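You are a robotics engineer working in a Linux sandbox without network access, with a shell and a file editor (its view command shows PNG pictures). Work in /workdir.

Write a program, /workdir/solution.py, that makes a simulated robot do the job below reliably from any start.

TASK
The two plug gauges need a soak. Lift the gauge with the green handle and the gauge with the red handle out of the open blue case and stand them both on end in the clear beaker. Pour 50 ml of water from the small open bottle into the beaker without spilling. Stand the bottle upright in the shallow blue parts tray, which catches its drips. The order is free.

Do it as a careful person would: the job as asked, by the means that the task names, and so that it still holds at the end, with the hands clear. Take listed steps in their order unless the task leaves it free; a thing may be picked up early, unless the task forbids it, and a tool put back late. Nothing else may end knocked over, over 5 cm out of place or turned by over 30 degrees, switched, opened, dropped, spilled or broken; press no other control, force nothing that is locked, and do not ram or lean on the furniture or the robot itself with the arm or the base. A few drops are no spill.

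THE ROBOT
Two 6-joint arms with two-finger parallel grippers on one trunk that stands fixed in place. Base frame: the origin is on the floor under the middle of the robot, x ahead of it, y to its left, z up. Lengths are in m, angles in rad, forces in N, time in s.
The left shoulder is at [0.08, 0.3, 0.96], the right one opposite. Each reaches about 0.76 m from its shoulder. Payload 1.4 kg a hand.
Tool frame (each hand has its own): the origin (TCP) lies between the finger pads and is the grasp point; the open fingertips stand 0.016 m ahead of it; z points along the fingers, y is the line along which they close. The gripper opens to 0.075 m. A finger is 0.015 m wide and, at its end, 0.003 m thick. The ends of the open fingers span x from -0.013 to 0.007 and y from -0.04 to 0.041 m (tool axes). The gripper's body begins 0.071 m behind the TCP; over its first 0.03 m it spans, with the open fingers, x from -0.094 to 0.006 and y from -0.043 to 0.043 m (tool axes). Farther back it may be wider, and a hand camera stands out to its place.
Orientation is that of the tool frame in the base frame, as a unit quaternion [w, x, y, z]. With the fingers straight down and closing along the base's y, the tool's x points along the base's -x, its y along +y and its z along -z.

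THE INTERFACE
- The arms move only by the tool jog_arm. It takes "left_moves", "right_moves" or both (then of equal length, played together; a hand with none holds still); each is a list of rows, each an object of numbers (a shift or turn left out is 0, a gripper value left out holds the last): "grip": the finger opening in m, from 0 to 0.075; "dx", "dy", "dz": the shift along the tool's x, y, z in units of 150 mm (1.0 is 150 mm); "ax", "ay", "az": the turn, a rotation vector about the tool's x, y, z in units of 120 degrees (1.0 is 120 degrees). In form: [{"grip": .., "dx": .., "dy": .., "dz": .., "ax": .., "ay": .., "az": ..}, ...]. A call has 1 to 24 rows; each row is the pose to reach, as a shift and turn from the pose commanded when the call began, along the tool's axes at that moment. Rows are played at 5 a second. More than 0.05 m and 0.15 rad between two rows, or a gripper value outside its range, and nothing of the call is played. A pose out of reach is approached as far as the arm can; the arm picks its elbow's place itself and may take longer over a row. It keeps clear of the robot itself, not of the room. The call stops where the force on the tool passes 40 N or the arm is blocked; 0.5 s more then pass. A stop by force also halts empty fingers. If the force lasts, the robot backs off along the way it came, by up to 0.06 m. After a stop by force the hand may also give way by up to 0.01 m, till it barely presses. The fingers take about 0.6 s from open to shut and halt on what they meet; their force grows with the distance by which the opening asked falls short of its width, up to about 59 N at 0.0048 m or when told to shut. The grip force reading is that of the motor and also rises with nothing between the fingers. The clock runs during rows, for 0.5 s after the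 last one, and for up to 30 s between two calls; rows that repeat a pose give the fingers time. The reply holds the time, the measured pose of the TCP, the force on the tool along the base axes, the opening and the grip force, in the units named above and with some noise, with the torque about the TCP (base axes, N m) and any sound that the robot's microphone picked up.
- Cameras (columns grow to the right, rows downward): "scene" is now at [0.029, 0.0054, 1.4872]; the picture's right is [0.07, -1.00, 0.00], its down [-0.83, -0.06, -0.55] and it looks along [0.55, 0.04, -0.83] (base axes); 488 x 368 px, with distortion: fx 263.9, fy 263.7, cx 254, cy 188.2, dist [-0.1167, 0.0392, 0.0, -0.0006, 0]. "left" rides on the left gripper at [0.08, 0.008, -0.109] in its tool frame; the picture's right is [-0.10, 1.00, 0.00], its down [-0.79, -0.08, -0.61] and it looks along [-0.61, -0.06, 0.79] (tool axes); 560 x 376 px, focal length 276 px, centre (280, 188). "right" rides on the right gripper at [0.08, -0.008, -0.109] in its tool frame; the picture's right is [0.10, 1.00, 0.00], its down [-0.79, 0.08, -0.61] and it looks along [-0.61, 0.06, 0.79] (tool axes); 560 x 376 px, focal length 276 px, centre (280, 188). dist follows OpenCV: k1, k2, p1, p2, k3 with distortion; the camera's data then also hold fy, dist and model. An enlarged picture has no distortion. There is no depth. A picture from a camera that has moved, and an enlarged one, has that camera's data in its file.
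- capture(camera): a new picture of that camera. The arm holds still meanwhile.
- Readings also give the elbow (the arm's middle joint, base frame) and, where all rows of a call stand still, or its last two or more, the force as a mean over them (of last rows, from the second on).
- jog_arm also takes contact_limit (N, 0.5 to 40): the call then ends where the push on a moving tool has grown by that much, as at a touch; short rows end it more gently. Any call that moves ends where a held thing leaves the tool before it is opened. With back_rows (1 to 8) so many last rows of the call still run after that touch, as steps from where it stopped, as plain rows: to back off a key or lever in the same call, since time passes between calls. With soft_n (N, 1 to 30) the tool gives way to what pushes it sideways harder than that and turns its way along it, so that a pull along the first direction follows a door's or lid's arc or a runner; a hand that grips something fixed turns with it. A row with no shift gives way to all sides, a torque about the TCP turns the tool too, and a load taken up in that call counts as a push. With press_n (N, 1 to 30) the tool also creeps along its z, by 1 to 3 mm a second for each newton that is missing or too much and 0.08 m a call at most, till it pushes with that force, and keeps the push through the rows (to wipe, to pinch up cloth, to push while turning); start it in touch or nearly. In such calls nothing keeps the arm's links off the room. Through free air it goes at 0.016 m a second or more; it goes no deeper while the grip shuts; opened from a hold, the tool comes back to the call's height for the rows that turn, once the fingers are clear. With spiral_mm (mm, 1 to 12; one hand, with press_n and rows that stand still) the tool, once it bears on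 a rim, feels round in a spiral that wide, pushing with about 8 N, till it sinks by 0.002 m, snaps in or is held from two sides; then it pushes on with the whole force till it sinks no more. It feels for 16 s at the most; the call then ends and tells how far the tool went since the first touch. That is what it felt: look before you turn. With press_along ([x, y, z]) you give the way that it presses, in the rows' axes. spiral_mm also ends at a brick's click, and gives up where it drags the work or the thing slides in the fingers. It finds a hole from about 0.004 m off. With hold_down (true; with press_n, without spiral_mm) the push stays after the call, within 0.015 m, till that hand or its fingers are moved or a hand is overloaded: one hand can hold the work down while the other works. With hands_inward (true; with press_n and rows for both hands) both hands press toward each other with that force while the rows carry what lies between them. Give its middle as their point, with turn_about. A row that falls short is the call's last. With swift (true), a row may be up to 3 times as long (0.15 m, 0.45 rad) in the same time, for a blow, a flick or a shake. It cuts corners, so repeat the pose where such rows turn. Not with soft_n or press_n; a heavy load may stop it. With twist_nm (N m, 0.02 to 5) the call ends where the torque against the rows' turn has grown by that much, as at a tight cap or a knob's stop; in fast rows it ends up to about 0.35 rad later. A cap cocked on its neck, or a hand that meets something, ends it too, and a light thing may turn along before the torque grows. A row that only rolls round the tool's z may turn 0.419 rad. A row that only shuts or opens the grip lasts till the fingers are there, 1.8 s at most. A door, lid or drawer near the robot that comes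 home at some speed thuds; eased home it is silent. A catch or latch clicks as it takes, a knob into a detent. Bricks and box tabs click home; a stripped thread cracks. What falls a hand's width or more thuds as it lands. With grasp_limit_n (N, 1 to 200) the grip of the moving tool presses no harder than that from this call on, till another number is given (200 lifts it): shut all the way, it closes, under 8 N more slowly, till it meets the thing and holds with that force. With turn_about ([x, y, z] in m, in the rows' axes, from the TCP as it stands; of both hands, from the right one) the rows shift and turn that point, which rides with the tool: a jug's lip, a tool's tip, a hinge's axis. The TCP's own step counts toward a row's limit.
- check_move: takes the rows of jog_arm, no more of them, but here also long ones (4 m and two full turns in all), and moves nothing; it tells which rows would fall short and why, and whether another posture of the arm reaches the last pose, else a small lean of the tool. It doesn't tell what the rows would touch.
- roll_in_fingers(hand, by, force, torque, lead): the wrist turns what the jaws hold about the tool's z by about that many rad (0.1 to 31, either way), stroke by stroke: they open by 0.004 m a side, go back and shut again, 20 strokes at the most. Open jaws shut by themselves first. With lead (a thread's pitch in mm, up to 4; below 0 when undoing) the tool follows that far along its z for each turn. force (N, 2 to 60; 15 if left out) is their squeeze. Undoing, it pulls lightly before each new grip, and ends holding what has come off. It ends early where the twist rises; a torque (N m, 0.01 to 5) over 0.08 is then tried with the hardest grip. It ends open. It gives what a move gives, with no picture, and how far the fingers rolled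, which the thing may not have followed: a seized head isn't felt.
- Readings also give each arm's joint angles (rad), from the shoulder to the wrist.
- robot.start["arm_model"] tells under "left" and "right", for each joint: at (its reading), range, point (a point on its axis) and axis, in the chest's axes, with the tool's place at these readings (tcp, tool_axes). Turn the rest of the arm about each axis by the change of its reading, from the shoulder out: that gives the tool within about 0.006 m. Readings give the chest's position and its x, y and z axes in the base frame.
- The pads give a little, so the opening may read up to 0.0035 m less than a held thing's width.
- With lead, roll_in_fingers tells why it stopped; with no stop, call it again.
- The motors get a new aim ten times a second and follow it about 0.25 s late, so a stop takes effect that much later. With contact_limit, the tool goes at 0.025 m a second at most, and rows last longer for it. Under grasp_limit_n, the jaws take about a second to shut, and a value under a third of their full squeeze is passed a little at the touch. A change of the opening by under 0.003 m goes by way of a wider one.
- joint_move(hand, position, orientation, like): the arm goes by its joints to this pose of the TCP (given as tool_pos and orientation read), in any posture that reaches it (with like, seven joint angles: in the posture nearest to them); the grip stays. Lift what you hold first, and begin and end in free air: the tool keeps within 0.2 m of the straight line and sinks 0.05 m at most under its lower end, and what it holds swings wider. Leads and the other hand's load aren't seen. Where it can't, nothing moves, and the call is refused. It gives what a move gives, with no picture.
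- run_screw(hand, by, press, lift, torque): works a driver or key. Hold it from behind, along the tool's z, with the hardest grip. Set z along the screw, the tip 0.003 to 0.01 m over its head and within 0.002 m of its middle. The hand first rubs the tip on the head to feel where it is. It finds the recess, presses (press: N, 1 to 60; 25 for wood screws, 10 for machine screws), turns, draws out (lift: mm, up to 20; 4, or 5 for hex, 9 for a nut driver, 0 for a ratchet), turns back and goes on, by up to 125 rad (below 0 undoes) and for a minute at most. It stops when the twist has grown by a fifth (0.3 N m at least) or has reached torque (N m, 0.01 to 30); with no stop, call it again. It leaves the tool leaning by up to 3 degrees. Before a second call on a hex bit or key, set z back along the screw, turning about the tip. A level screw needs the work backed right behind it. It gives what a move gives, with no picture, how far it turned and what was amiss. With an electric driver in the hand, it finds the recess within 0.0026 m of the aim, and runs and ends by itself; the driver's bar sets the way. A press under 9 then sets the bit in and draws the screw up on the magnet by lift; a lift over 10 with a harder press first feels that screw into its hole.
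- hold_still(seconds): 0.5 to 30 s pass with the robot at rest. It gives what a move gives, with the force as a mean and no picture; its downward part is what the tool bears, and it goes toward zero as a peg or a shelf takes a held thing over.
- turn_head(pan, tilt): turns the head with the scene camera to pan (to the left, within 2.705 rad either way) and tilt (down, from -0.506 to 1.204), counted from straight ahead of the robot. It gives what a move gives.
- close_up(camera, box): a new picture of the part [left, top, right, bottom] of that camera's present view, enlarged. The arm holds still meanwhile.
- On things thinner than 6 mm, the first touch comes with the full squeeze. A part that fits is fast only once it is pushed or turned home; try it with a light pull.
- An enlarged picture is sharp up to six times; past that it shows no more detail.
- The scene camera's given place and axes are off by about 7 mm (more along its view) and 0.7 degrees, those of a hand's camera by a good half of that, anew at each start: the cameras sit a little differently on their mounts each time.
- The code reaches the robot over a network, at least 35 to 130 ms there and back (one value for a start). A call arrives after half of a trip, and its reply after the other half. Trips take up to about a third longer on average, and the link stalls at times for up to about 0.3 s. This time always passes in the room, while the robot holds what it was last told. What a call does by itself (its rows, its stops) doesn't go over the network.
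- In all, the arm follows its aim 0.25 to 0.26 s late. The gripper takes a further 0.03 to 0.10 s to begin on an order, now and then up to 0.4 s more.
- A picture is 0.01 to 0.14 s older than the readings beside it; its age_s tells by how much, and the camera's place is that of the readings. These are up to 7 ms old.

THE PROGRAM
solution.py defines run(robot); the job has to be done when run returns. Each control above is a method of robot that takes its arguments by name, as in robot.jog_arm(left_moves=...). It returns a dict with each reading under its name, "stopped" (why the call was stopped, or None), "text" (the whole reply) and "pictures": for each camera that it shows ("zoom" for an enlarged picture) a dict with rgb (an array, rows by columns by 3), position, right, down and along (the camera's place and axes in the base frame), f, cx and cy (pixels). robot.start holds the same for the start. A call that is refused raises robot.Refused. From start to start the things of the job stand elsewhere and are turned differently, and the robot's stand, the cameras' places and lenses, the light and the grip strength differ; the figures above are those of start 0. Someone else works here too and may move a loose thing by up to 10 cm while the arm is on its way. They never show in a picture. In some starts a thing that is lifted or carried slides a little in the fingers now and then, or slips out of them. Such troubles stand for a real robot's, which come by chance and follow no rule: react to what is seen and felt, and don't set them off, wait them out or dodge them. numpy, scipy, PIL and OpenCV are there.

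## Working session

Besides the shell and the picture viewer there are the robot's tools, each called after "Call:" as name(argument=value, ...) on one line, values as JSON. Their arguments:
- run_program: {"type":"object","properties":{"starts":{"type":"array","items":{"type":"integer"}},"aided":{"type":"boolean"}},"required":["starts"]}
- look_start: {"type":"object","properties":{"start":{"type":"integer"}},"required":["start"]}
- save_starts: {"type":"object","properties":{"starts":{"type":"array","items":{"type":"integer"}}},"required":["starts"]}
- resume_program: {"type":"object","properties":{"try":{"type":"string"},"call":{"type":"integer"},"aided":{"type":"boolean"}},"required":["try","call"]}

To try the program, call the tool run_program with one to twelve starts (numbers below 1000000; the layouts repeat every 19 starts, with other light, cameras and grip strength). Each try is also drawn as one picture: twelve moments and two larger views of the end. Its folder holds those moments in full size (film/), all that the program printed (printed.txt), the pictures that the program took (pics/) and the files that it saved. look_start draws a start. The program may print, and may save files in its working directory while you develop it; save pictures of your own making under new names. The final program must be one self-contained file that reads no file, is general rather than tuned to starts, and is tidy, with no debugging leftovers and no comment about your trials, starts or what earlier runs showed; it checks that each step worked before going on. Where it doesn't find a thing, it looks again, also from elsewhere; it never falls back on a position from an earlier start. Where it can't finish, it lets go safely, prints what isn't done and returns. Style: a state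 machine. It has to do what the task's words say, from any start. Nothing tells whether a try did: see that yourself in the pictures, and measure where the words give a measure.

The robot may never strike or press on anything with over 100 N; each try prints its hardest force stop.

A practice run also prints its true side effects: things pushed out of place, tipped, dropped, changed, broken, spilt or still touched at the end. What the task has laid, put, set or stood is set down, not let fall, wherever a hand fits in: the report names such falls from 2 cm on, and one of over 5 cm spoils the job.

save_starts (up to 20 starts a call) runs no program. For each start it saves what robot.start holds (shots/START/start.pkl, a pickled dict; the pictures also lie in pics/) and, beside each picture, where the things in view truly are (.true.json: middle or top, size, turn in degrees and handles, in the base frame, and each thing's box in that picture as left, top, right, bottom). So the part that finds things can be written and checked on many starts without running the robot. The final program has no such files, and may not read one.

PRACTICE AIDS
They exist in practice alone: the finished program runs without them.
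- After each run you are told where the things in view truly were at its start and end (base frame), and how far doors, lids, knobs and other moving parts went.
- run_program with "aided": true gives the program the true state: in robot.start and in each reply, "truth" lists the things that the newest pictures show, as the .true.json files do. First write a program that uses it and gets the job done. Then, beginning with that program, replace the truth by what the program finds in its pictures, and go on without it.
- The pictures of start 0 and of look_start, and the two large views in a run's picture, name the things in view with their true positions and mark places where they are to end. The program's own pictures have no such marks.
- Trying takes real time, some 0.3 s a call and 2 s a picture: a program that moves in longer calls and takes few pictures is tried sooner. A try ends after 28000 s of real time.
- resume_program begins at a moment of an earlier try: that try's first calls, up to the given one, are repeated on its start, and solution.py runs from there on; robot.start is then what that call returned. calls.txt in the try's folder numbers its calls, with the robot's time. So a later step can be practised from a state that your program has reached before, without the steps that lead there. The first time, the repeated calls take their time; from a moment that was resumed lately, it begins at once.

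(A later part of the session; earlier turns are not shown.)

```bash
cd /workdir && ls src tools && wc -l src/*.py && cat src/p5_job.py
```

```text
src:
base0.py
dev.py
p1_core.py
p2_view.py
p3_find.py
p4_plan.py
p5_job.py
x_aim.py
x_bench.py
x_drop.py
x_fric.py
x_gauges.py
x_look.py
x_probe.py
x_rel.py
x_rim.py
x_side.py
x_stream.py
x_survey.py
x_watch.py

tools:
build.sh
crop.py
dl.sh
ed.py
grid.py
lg.sh
lib.py
mont.py
pourgeo.py
reach.py
summ.py
   165 src/base0.py
   100 src/dev.py
   455 src/p1_core.py
   197 src/p2_view.py
   409 src/p3_find.py
   378 src/p4_plan.py
   614 src/p5_job.py
    12 src/x_aim.py
    72 src/x_bench.py
    36 src/x_drop.py
    27 src/x_fric.py
     2 src/x_gauges.py
    16 src/x_look.py
    22 src/x_probe.py
    51 src/x_rel.py
    11 src/x_rim.py
    15 src/x_side.py
    26 src/x_stream.py
    12 src/x_survey.py
    15 src/x_watch.py
  2635 total


# ----------------------------------------------------------------------------------------------------------- the job

WANTED_ML, ML_TOLERANCE, ML_PER_DEGREE = 50, 4, 7
AIM_ML = WANTED_ML - 1  # a little water runs after the last reading
GAUGE_COLOURS = ("red", "green")
HEAD_POSES = [(0.15, 0.9), (-0.2, 0.8), (0.45, 1.0)]
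BEAKER_HULL = np.r_[circle(0.05, -0.015), circle(0.05, 0.11)]
BOTTLE_HULL = corners((0.11, 0.11, 0.14)) + 0.07 * UP
OVER_BEAKER = np.r_[circle(0.04, 0.07), circle(0.04, 0.19)]
ROUND_MOUTH = np.r_[circle(0.06, 0.05), circle(0.06, 0.14)]
GAUGE_HULL = corners((0.16, 0.12, 0.02))
BENCH_PARTS = [corners((0.36, 0.4, 0.1), standing((0.5, y))) for y in (0.3, 0.0, -0.28)]
MOST_SETBACKS = 12

# A first look at the beaker in one place, against which later water levels are read.
Reference = namedtuple("Reference", "rim ring ml")


class Job:
    """The state machine. Each state is a method that returns the next state; a Setback leads to `recover`."""

    def __init__(self, robot):
        self.link = Link(robot)
        self.left, self.right = Arm(self.link, "left"), Arm(self.link, "right")
        self.head, self.head_pose = Camera(self.link, "scene"), None
        self.layout, self.bare_view, self.bench_view, self.alarms = Layout(), None, None, {}
        self.task, self.setbacks = "look round", Counter()
        self.ml, self.reference, self.dry_tilt, self.path = 0.0, None, 73, None
        self.held_bottle = self.bottle_home = None
        self.held_gauge = self.colour = self.gauge = self.neighbour = self.slant = None
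        self.missed_poses, self.missed_styles = [], []
        self.standing, self.feet, self.bare_close_ups = {}, {}, []
        self.error_at_beaker, self.stand, self.way_out, self.watch_places = NO_ERROR, None, [], []

    @property
    def eye(self):
        return self.head.wide.pose.p

    def run(self):
        state = self.get_ready
        while state is not None:
            try:
                state = state()
            except MISHAPS as setback:
                print(f"Setback in '{self.task}': {setback}")
                self.setbacks[self.task] += 1
                state = self.recover if self.setbacks["look round"] < MOST_SETBACKS else self.finish

    # States that look round and choose.

    def get_ready(self):
        """Lift the hands, and learn from the fingertips how each hand's camera sits."""
        for arm, y in ((self.left, 0.3), (self.right, -0.3)):
            way = [Pose(np.array([x, y, z]), pointing(0, 75)) for x, z in ((0.27, 1.0), (0.33, 1.06))]
            arm.move(*way[int(arm.pose.p[2] > 1):], grip=0.06)
            for _ in range(2):
                gaps, views = [], []
                for gap in (0.06, 0.02):
                    arm.set_gap(gap)
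                    gaps.append(arm.gap)
                    views.append(arm.camera.look())
                seen = fit_fingertips(views, gaps, arm.pose)
                if seen is not None and np.linalg.norm(seen.p - arm.pose.p) < 0.015:
                    arm.camera.misfit -= relative(seen.p, arm.pose)
                    break
                arm.move(shifted(arm.goal, [0.04, -0.2 * y, 0.01]))
        return self.survey

    def survey(self):
        """With the hands out of the way, find the things and look into the beaker."""
        self.task, found = "look round", Layout()
        self.park(self.left, self.right)
        for camera, view in self.views():
            lacking = self.find_things(camera, view, found)
            if not lacking:
                break
        if lacking:
            raise Setback("not found: " + ", ".join(lacking))
        self.layout = found
        self.park(self.left, self.right)
        self.inspect_beaker()
        self.setbacks["look round"] = 0
        return self.choose

    def choose(self):
        """Take up the first part of the job that is still to do."""
        todo = [task for task in self.unfinished() if self.setbacks[task] < MOST_SETBACKS]
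        if not todo:
            return self.finish
        self.task = todo[0]
        if "gauge" not in self.task:
            if self.held_bottle is None:
                return self.grip_bottle
            return self.tip_bottle if self.task == "pour" else self.stand_bottle
        if self.held_bottle is not None:
            return self.put_bottle_back
        if self.held_gauge is not None:
            by_end = abs(placed([-HANDLE_LENGTH / 2, 0, 0], self.held_gauge)[0]) < 0.014
            return self.post_watch if by_end and self.colour in self.task else self.lay_gauge
        self.colour = next(colour for colour in GAUGE_COLOURS if colour in self.task)
        return self.seek_gauge

    def recover(self):
        """After a setback, stop any pouring, see what the hands still hold and look round afresh."""
        self.task = "look round"
        if self.path is not None:
            self.right_bottle()
        self.leave_beaker()
        self.link.wait(0.5)
        if self.left.gap < LEAST_GAP:
            self.held_bottle = None
        if self.right.gap < LEAST_GAP:
            self.held_gauge = None
        if self.held_bottle is not None and self.left.gap < LEAST_BOTTLE_GAP:
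            return self.put_bottle_back
        return self.survey

    def finish(self):
        """Set down what is still held, clear the hands and tell how things stand."""
        self.task = "let go"
        steps = [(self.held_bottle is not None, self.put_bottle_back), (self.held_gauge is not None, self.lay_gauge),
                 (True, lambda: self.let_go(self.left)), (True, lambda: self.let_go(self.right))]
        for needed, step in steps:
            try:
                if needed:
                    step()
            except MISHAPS as setback:
                print(f"Setback in '{self.task}': {setback}")
        undone = self.unfinished()
        print(f"{self.ml:.0f} ml are in the beaker.", f"Not done: {', '.join(undone)}." if undone else "The job is done.")

    # States of the bottle.

    def grip_bottle(self):
        arm = self.left
        arm.error = NO_ERROR
        plan = plan_bottle_grip(arm, self.layout)
        if plan is None:
            raise Setback("no way to the bottle is clear")
        high, near, grip = plan
        arm.travel(high, self.layout.obstacles(), grip=WIDE_OPEN)
        self.glance()
        if fit_near_bottle(arm.camera.look(), self.layout.bottle, 0.05) is None:
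            raise Setback("the bottle is not where it was")
        bottle, way = self.layout.bottle, np.zeros(3)
        for _ in range(3):
            arm.move(shifted(near, way))
            arm.settle()
            bottle = fit_near_bottle(arm.camera.look(), bottle, 0.04)
            if bottle is None:
                raise Setback("the bottle is not where it was")
            last, way = way, placed(GRIP_HEIGHT * UP, bottle) - placed(GRIP_HEIGHT * UP, self.layout.bottle)
            if np.linalg.norm(way - last) < 0.008:
                break
        arm.move(shifted(grip, way), step=0.012)
        arm.squeeze(35)
        if not LEAST_BOTTLE_GAP < arm.gap < 0.052:
            arm.set_gap(WIDE_OPEN)
            raise Setback("the fingers missed the bottle")
        self.held_bottle, self.bottle_home = seen_from(grip, self.layout.bottle), standing(self.layout.bottle.p + way).p
        self.layout.bottle = None
        arm.move(shifted(arm.goal, 0.04 * UP), step=0.012)
        self.check_bottle()
        self.lift_bottle()
        return self.choose

    def tip_bottle(self):
        """Bring the bottle's lip over the beaker, tipped nearly as far as where water comes."""
        arm = self.left
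        path = plan_pour(arm, self.layout, self.held_bottle, self.eye)
        if path is None:
            raise Setback("no way to pour is clear")
        arm.move(path.at(0))
        self.glance()
        self.check_bottle()
        self.path = path.holding(self.held_bottle)
        arm.move(*self.path.between(0, 55), swing=0.07)
        arm.settle()
        if self.ml < 5:
            guess = spot_near_beaker(arm.camera.look(), self.layout.beaker, FOOT_RING, 0.008, 11)
            fit = fit_near_foot(arm.camera.close_up(placed(circle(0.045), guess)), guess)
            self.correct_left(fit)
        self.check_bottle()
        self.path = path.holding(self.held_bottle)
        arm.move(*self.path.between(55, self.dry_tilt), swing=0.04)
        arm.settle()
        self.glance()
        return self.pour

    def pour(self):
        """Tip the bottle farther little by little, and read the level each time the water has come to rest."""
        hull, tilt = placed(BEAKER_HULL, self.layout.beaker), self.dry_tilt
        start_ml, start_ring = self.ml, self.ring_place(self.head.close_up(hull))
        while self.ml < AIM_ML - 1.5:
            if tilt > 103:
                raise Setback("no more water comes")
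            if self.check_bottle():
                self.path = self.path.holding(self.held_bottle)
            tilt += float(np.clip(0.65 * (AIM_ML - self.ml) / ML_PER_DEGREE, 0.3, 2))
            self.dry_tilt = max(tilt - 6, self.dry_tilt)
            self.left.move(self.path.at(tilt))
            readings = []
            for pause in (2.5, 1.5, 0.5, 0.5, 0.5, 0.5):
                self.link.wait(pause)
                view = self.head.close_up(hull)
                readings.append(start_ml + self.ml_between(view, start_ring, self.ring_place(view)))
                self.ml = float(np.median(readings[-4:]))
                if self.ml < 2 or len(readings) > 2 and (max(readings) < 28 or min(readings) > WANTED_ML):
                    break
        return self.right_bottle

    def right_bottle(self):
        """Tip the bottle back the way it came."""
        path, self.path = self.path, None
        tilt = angle_between(self.left.goal.R @ path.held.R[:, 2], UP)
        self.left.move(*path.between(tilt, 0), swing=0.07)
        return self.survey

    def stand_bottle(self):
        self.carry_bottle(self.layout.tray.p + TRAY_FLOOR * UP)
        self.release_bottle(0.05)
        return self.survey

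    def put_bottle_back(self):
        """Set the bottle down where it was taken from, for instance because it has slid to its neck."""
        arm = self.left
        self.sight_bottle(np.arange(0, 0.061, 0.012))
        if flat_distance(composed(arm.pose, self.held_bottle).p, self.bottle_home) > 0.02:
            self.carry_bottle(self.bottle_home)
        self.release_bottle(CARRY_Z - BENCH_Z + 0.04)
        return self.survey

    # States of the gauges.

    def seek_gauge(self):
        for camera, view in self.views(placed(corners(CASE_SIZE, CASE_BOX), self.layout.case)):
            self.gauge = self.find_lying_gauge(camera, view, self.colour)
            if self.gauge is not None:
                others = [colour for colour in GAUGE_COLOURS if colour != self.colour and colour not in self.standing]
                self.neighbour = self.find_lying_gauge(camera, view, others[0]) if others else None
                self.slant = plan_slant(self.right, self.layout, self.standing.values(), self.eye)
                return self.grip_gauge
        raise Setback(f"the {self.colour} gauge is not to be seen")

    def grip_gauge(self):
        """Grip the lying gauge by the end of its handle, or else by its middle to lay it down where that can be done."""
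        arm, layout = self.right, self.layout
        arm.error = NO_ERROR
        lies_flat = abs(pitch_of(self.gauge)) < 5
        at_end = lies_flat and plan_pick(arm, layout, self.gauge, end_styles(self.slant), self.neighbour)
        pick = at_end or plan_pick(arm, layout, self.gauge, MIDDLE_STYLES, self.neighbour, -0.005, self.missed_styles)
        self.missed_poses.append(self.gauge)  # it counts as missed till it is in the fingers
        if pick is None:
            raise Setback("no way to the gauge is clear")
        self.missed_styles.append(pick.style)
        gauge = self.hover_over_gauge(pick)
        grip, hover = gauge_grip(gauge, pick.style), arm.goal
        arm.set_gap(pick.gap)
        arm.move(shifted(grip, 0.012 * UP), step=0.012)
        if not arm.lower_till_touch(0.045):
            raise Setback("the fingertips met nothing")
        arm.squeeze(45)
        if not 0.0105 < arm.gap < 0.0165:
            if arm.gap > 0.002:
                arm.set_gap(pick.gap)
            raise Setback("the fingers missed the gauge's handle")
        if not lies_flat:
            grip = shifted(grip, min(arm.pose.p[2] + TIP_ROUNDING - grip.p[2], 0) * UP)
        self.held_gauge = seen_from(grip, Pose(gauge.p, gauge.R @ turn_about([1, 0, 0], 90 + pick.style.lean)))
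        self.held_gauge.p[1] = 0
        self.feet[self.colour], self.missed_poses, self.missed_styles = np.zeros(3), [], []
        arm.move(hover, step=0.012)
        self.check_gauge()
        return self.post_watch if at_end else self.lay_gauge

    def lay_gauge(self):
        """Lay the held gauge on free bench, turned so that the end of its handle can be gripped."""
        arm = self.right
        arm.error = NO_ERROR
        down = plan_gauge_lay(arm, self.layout, self.bench_view, self.held_gauge, self.slant)
        if down is None:
            raise Setback("no free place to lay the gauge down")
        self.take_gauge_to(Pose(standing(down.p, z=GAUGE_CARRY_Z).p, down.R))
        self.check_gauge()
        self.glance()
        arm.move(shifted(down, 0.015 * UP))
        if not arm.lower_till_touch(0.04):
            raise Setback("the gauge met nothing")
        arm.move(shifted(arm.goal, 0.003 * UP))
        lying = composed(arm.pose, self.held_gauge)
        arm.set_gap(PICK_GAP)
        self.held_gauge, self.gauge = None, standing(lying.p, heading_of(lying.R[:, 0]), LYING_Z)
        arm.move(shifted(down, HOVER * UP), step=0.012)
        return self.grip_gauge if self.colour in self.task and not self.setbacks[self.task] else self.survey

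    def post_watch(self):
        """Set the left hand's camera to watch the beaker's mouth: with the head, it will see the gauge in depth."""
        arm, beaker = self.left, self.layout.beaker
        arm.error = NO_ERROR
        pose = plan_watch(arm, self.layout, self.eye, self.watch_places)
        if pose is None:
< truncated lines 360-390 >
... high, pose = self.stand.high, arm.pose
            if flat_distance(high.p, pose.p) < 0.005 and angle_between(high.R[:, 2], pose.R[:, 2]) < 4:
                self.error_at_beaker = arm.error
                return self.stand_gauge
            arm.creep(shifted(high, 0.005 * UP), high)
        raise Setback("the gauge does not come to rest over its spot")

    def stand_gauge(self):
        """Lower the gauge to the beaker's floor, with another look on the way, and let it go."""
        arm, (_, high, middle, (*above, down)) = self.right, self.stand
        self.way_out = [above[0], middle, high]
        arm.creep(Pose((high.p + middle.p) / 2, middle.R), middle)
        if self.sight_gauge(0.012) > 0.007:
            raise Setback("the gauge is not where it should be")
        arm.creep(*above)
        if arm.pose.p[2] - above[-1].p[2] > 0.007:
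            raise Setback("the gauge did not go down into the beaker")
        arm.sink_to(down.p[2])
        self.feel_gauge()
        self.feet[self.colour] = placed(GAUGE_FOOT, composed(arm.pose, self.held_gauge)) - self.layout.beaker.p
        arm.set_gap(RELEASE_GAP)
        self.held_gauge, self.watch_places = None, []
        self.link.wait(0.5)
        self.leave_beaker()
        return self.survey

    def grip_anew(self):
        print("The gauge sits badly in the fingers; it is laid down to be gripped anew.")
        self.setbacks[self.task] += 1
        return self.lay_gauge if self.setbacks[self.task] < MOST_SETBACKS else self.survey

    def plan_stand(self, reserve):
        return plan_gauge_stand(self.right, self.layout, self.held_gauge, self.standing.values(), self.eye, reserve)

    # Looking.

    def unfinished(self):
        tasks = ["pour"] if self.ml < WANTED_ML - ML_TOLERANCE else []
        if not self.layout.bottle_in_tray():
            tasks.append("stand the bottle")
        return tasks + [f"stand the {colour} gauge" for colour in GAUGE_COLOURS if colour not in self.standing]

    def views(self, *parts):
        """Ever more pictures of the bench: from the head, its parts enlarged, with the head turned, from free hands."""
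        for pan, tilt in HEAD_POSES:
            if self.head_pose != (pan, tilt):
                self.link.call("turn_head", pan=pan, tilt=tilt)
                self.head_pose, self.reference = (pan, tilt), None
            self.bare_view = self.head.look()
            if self.held_gauge is None:  # a hand that holds a gauge waits over the bench and hides it
                self.bench_view = self.bare_view
            yield self.head, self.head.wide
            for points in (*parts, *BENCH_PARTS) if (pan, tilt) == HEAD_POSES[0] else ():
                yield self.head, self.head.close_up(points)
        for arm, held, y in ((self.left, self.held_bottle, 0.2), (self.right, self.held_gauge, -0.2)):
            if held is None:
                place = np.array([0.28, y, 1.03])
                arm.travel(Pose(place, pointing(arm.bearing(place), 85)), self.layout.obstacles())
                yield arm.camera, arm.camera.look()
                self.park(arm)

    def find_things(self, camera, view, found):
        """Add what a view shows to a layout. Returns the names of the things that it still lacks."""
        def closer(guesses, hull, fit, least):
            fits = []
            for guess in guesses[:4]:
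                fits.append(fit(camera.close_up(placed(hull, guess)), guess))
                if fits[-1].share > least + 0.2:
                    break
            return best_of(fits, least)

        found.case = found.case or find_case(view)
        found.tray = found.tray or found.case and find_tray(view, found.case)
        found.beaker = found.beaker or closer(spot_beakers(view), BEAKER_HULL, fit_rim, 0.48)
        if self.held_bottle is None:
            found.bottle = found.bottle or closer(spot_bottles(view), BOTTLE_HULL, fit_standing_bottle, 0.33)
        return [name for name, pose in vars(found).items() if pose is None and not (name == "bottle" and self.held_bottle)]

    def find_lying_gauge(self, camera, view, colour):
        guesses = [guess for guess in spot_gauges(view, colour) if flat_distance(guess.p, self.layout.beaker.p) > BEAKER_RADIUS]
        finds = (find_resting_gauge(camera.close_up(placed(GAUGE_HULL, guess)), colour, self.layout, self.missed_poses)
                 for guess in guesses)
        return next((gauge for gauge in finds if gauge is not None), None)

    def glance(self):
        """Make sure that none of the things in sight has been moved. An alarm that proved false is not raised again."""
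        view, bodies = self.head.look(), []
        for arm in (self.left, self.right):
            bodies += [*arm.limbs(arm.q), placed(gripper_points(arm.gap), arm.pose)]
        if self.held_bottle is not None:
            bodies.append(placed(BOTTLE, composed(self.left.pose, self.held_bottle)))
        if self.held_gauge is not None:
            bodies.append(placed(GAUGE, composed(self.right.pose, self.held_gauge)))
        hidden = ndimage.binary_dilation(view.mask(*bodies), iterations=4)
        for name, (points, play) in self.layout.marks().items():
            place = points.mean(axis=0)
            false_before = flat_distance(self.alarms.get((self.task, name), UP), place) < 0.003
            if not false_before and likeness(self.bare_view, view, view.mask(points), hidden, play) < 0.55:
                self.alarms[self.task, name] = place
                raise Setback(f"the {name} has been moved")

    def inspect_beaker(self):
        """See which gauges stand in the beaker, and read the water level as long as the pouring is not over."""
        beaker = self.layout.beaker
        view = self.head.close_up(placed(BEAKER_HULL, beaker))
        # A gauge that already stood there may now be mostly hidden by the other.
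        poses = {colour: find_standing_gauge(view, colour, beaker, foot, 0.1 if colour in self.standing else 0.45)
                 for colour, foot in self.feet.items()}
        self.standing = {colour: pose for colour, pose in poses.items() if pose is not None}
        if self.standing or self.held_bottle is None and "pour" not in self.unfinished():
            return
        if self.reference is None or flat_distance(self.reference.rim.p, beaker.p) > 0.004:
            rim = refit_rim(view, beaker).pose
            self.reference = Reference(rim, self.ring_place(view) - rim.p, self.ml)
        else:
            ring = self.ring_place(view) - refit_rim(view, self.reference.rim).pose.p
            ml = self.reference.ml + self.ml_between(view, self.reference.ring, ring)
            ml = (ml + self.ml) / 2 if abs(ml - self.ml) < ML_TOLERANCE else ml
            self.ml = ml if ml > ML_TOLERANCE else 0.0

    def ring_place(self, view):
        """Where the beaker's foot ring seems to lie; water shifts it."""
        beaker = self.layout.beaker
        fit = fit_foot_ring(view, shifted(beaker, self.ml * refraction(view, beaker)))
        if fit.share < 0.2 or flat_distance(fit.pose.p, beaker.p) > 0.01:
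            raise Setback("the beaker's foot does not show where it was")
        return fit.pose.p

    def ml_between(self, view, ring_before, ring):
        step = refraction(view, self.layout.beaker)
        return float((ring - ring_before) @ step / (step @ step))

    def correct_left(self, fit):
        """Correct the left arm's readings by where its camera sees the beaker."""
        arm, before = self.left, self.left.error
        arm.learn_error(fit.pose.p, fit.pose.R[:, 2], self.layout.beaker.p, UP)
        if fit.share < 0.35 or np.linalg.norm(arm.error.p - before.p) > 0.045:
            arm.error = before
            raise Setback("the hand's camera does not see the beaker where it was")

    def views_over_beaker(self):
        return [camera.close_up(placed(OVER_BEAKER, self.layout.beaker)) for camera in (self.head, self.left.camera)]

    def sight_gauge(self, within):
        """Correct the right arm's readings by where the head and the left hand see its gauge. Returns by how far."""
        self.glance()
        views, gauge = self.views_over_beaker(), composed(self.right.pose, self.held_gauge)
        fits = [spot_held_gauge(bare, view, self.colour, gauge, within) for bare, view in zip(self.bare_close_ups, views)]
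        joint, way, discord = cross_sights(views, [fit.pose for fit in fits])
        if min(fit.share for fit in fits) < 0.3 or discord > 0.006 or angle_between(way, gauge.R[:, 0]) > 12:
            raise Setback("the cameras do not both see the gauge over the beaker")
        self.right.learn_error(placed(GAUGE_JOINT, gauge), gauge.R[:, 0], joint, way)
        return np.linalg.norm(joint - placed(GAUGE_JOINT, gauge))

    def sight_bottle(self, slides=(0, 0.012)):
        """See how the bottle sits in the fingers, given how far down it may have slid. Returns whether it has slid."""
        arm, before = self.left, self.held_bottle
        fit = fit_held_bottle(arm.camera.look(), composed(arm.pose, before), slides)
        seen = seen_from(arm.pose, fit.pose)
        if fit.share < 0.35 or np.linalg.norm(seen.p - before.p) < 0.0035:
            return False
        self.held_bottle = seen
        return True

    def check_bottle(self):
        """Make sure that the fingers still hold the bottle's body. Returns whether it has slid."""
        if self.left.gap < LEAST_BOTTLE_GAP:
            raise Setback("the bottle slipped in the fingers")
        return self.sight_bottle()

    def feel_gauge(self):
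        if self.right.gap < LEAST_GAP:
            raise Setback("the gauge slipped out of the fingers")

    def check_gauge(self):
        """Make sure that the gauge is still held, and see how it sits in the fingers."""
        arm = self.right
        self.feel_gauge()
        fit = fit_held_gauge(arm.camera.look(), self.colour, composed(arm.pose, self.held_gauge))
        if fit.share > 0.35:
            self.held_gauge = seen_from(arm.pose, fit.pose)

    # Moves that several states share.

    def park(self, *arms):
        """Take hands out of the head camera's way, with what they hold."""
        for arm in arms:
            side = 1 if arm is self.left else -1
            goal = Pose(np.array([0.2, 0.48 * side, 1.03]), pointing(52 * side, 65))
            if arm is self.left and self.held_bottle is not None:
                self.lift_bottle()
                arm.move(bottle_at(self.held_bottle, np.array([0.44, 0.36, CARRY_Z]), 0))
            elif arm is self.right and self.held_gauge is not None:
                if arm.goal.p[1] > -0.37:
                    arm.error = NO_ERROR
                    self.take_gauge_to(Pose(np.array([0.5, -0.4, 1.0]), pointing(-12, 50)))
            elif np.linalg.norm(arm.goal.p - goal.p) > 0.03:
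                arm.rise(BENCH_Z + (0.18 if arm is self.left else 0.13))
                arm.error = NO_ERROR
                arm.travel(goal, self.layout.obstacles())

    def hover_over_gauge(self, pick):
        """Bring the right hand over the lying gauge, guided by its own camera. Returns the gauge as that sees it."""
        arm, gauge = self.right, self.gauge
        hover = shifted(gauge_grip(gauge, pick.style), pick.first * UP)
        if flat_distance(arm.pose.p, hover.p) > 0.1:
            arm.travel(plan_above(arm, self.layout, hover), self.layout.obstacles(), grip=SEARCH_GAP)
            self.glance()
            arm.move(hover)
        else:
            arm.travel(hover, self.layout.obstacles(), grip=SEARCH_GAP)
        for _ in range(4):
            arm.settle()
            seen = fit_near_gauge(arm.camera.look(), self.colour, gauge, 0.065)
            if seen is None or angle_between(seen.R[:, 0], self.gauge.R[:, 0]) > 25:
                raise Setback("the gauge is not where it was")
            gauge = Pose(np.r_[seen.p[:2], gauge.p[2]], pitched(heading_of(seen.R[:, 0]), pitch_of(gauge)))
            before, hover = hover, shifted(gauge_grip(gauge, pick.style), pick.last * UP)
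            arm.move(shifted(hover, (before.p[2] - hover.p[2]) * UP), hover)
            if np.linalg.norm(hover.p - before.p) < 0.007:
                break
        return gauge

    def take_gauge_to(self, pose, turn_first=False):
        """Carry the held gauge low over the middle of the bench, where it stays within reach if it slips."""
        self.right.rise(GAUGE_CARRY_Z)
        self.right.travel(pose, self.layout.obstacles(), placed(GAUGE, self.held_gauge), turn_first=turn_first)

    def leave_beaker(self):
        """Take the right hand up out of the beaker, if it is in there."""
        way, self.way_out = [pose for pose in self.way_out if pose.p[2] > self.right.goal.p[2] + 0.004], []
        self.right.move(*way, step=0.008)

    def lift_bottle(self):
        """Bring the held bottle upright and up to where it clears everything."""
        arm = self.left
        bottle = composed(arm.goal, self.held_bottle)
        if bottle.p[2] < CARRY_Z - 0.01 or angle_between(bottle.R[:, 2], UP) > 5:
            arm.move(bottle_at(self.held_bottle, standing(bottle.p, z=CARRY_Z).p, heading_of(arm.goal.R[:, 2])))
            arm.settle(0.005)

    def carry_bottle(self, place):
        """Bring the held bottle to just over a place."""
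        arm = self.left
        heading = plan_bottle_stand(arm, self.layout, self.held_bottle, place, self.eye)
        if heading is None:
            raise Setback("no way to set the bottle down is clear")
        self.lift_bottle()
        for height in (CARRY_Z - place[2], 0.035):
            arm.move(bottle_at(self.held_bottle, place + height * UP, heading), step=0.02)
            arm.settle(0.004)
            self.sight_bottle(np.arange(0, 0.061, 0.012))
            self.glance()
        arm.move(bottle_at(self.held_bottle, place + 0.012 * UP, heading), step=0.01)

    def release_bottle(self, depth):
        """Feel down till the bottle stands, let it go and draw the hand back."""
        arm = self.left
        if not arm.lower_till_touch(depth):
            raise Setback("the bottle met nothing")
        self.glance()
        arm.set_gap(WIDE_OPEN)
        self.held_bottle, self.layout.bottle = None, standing(composed(arm.pose, self.held_bottle).p)
        arm.move(shifted(arm.goal, 0.02 * UP - 0.055 * level(heading_of(arm.goal.R[:, 2]))), step=0.012)

    def let_go(self, arm):
        """Park a hand; a thing that it still holds is first lowered onto whatever is below."""
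        if arm is self.left and self.held_bottle is not None or arm is self.right and self.held_gauge is not None:
            self.park(arm)
            arm.lower_till_touch(0.25, step=0.005)
            arm.set_gap(WIDE_OPEN)
            if arm is self.left:
                self.held_bottle = None
            else:
                self.held_gauge = None
            arm.move(shifted(arm.goal, 0.03 * UP - 0.06 * arm.goal.R[:, 2]), step=0.012)
        self.park(arm)


def run(robot):
    Job(robot).run()
```

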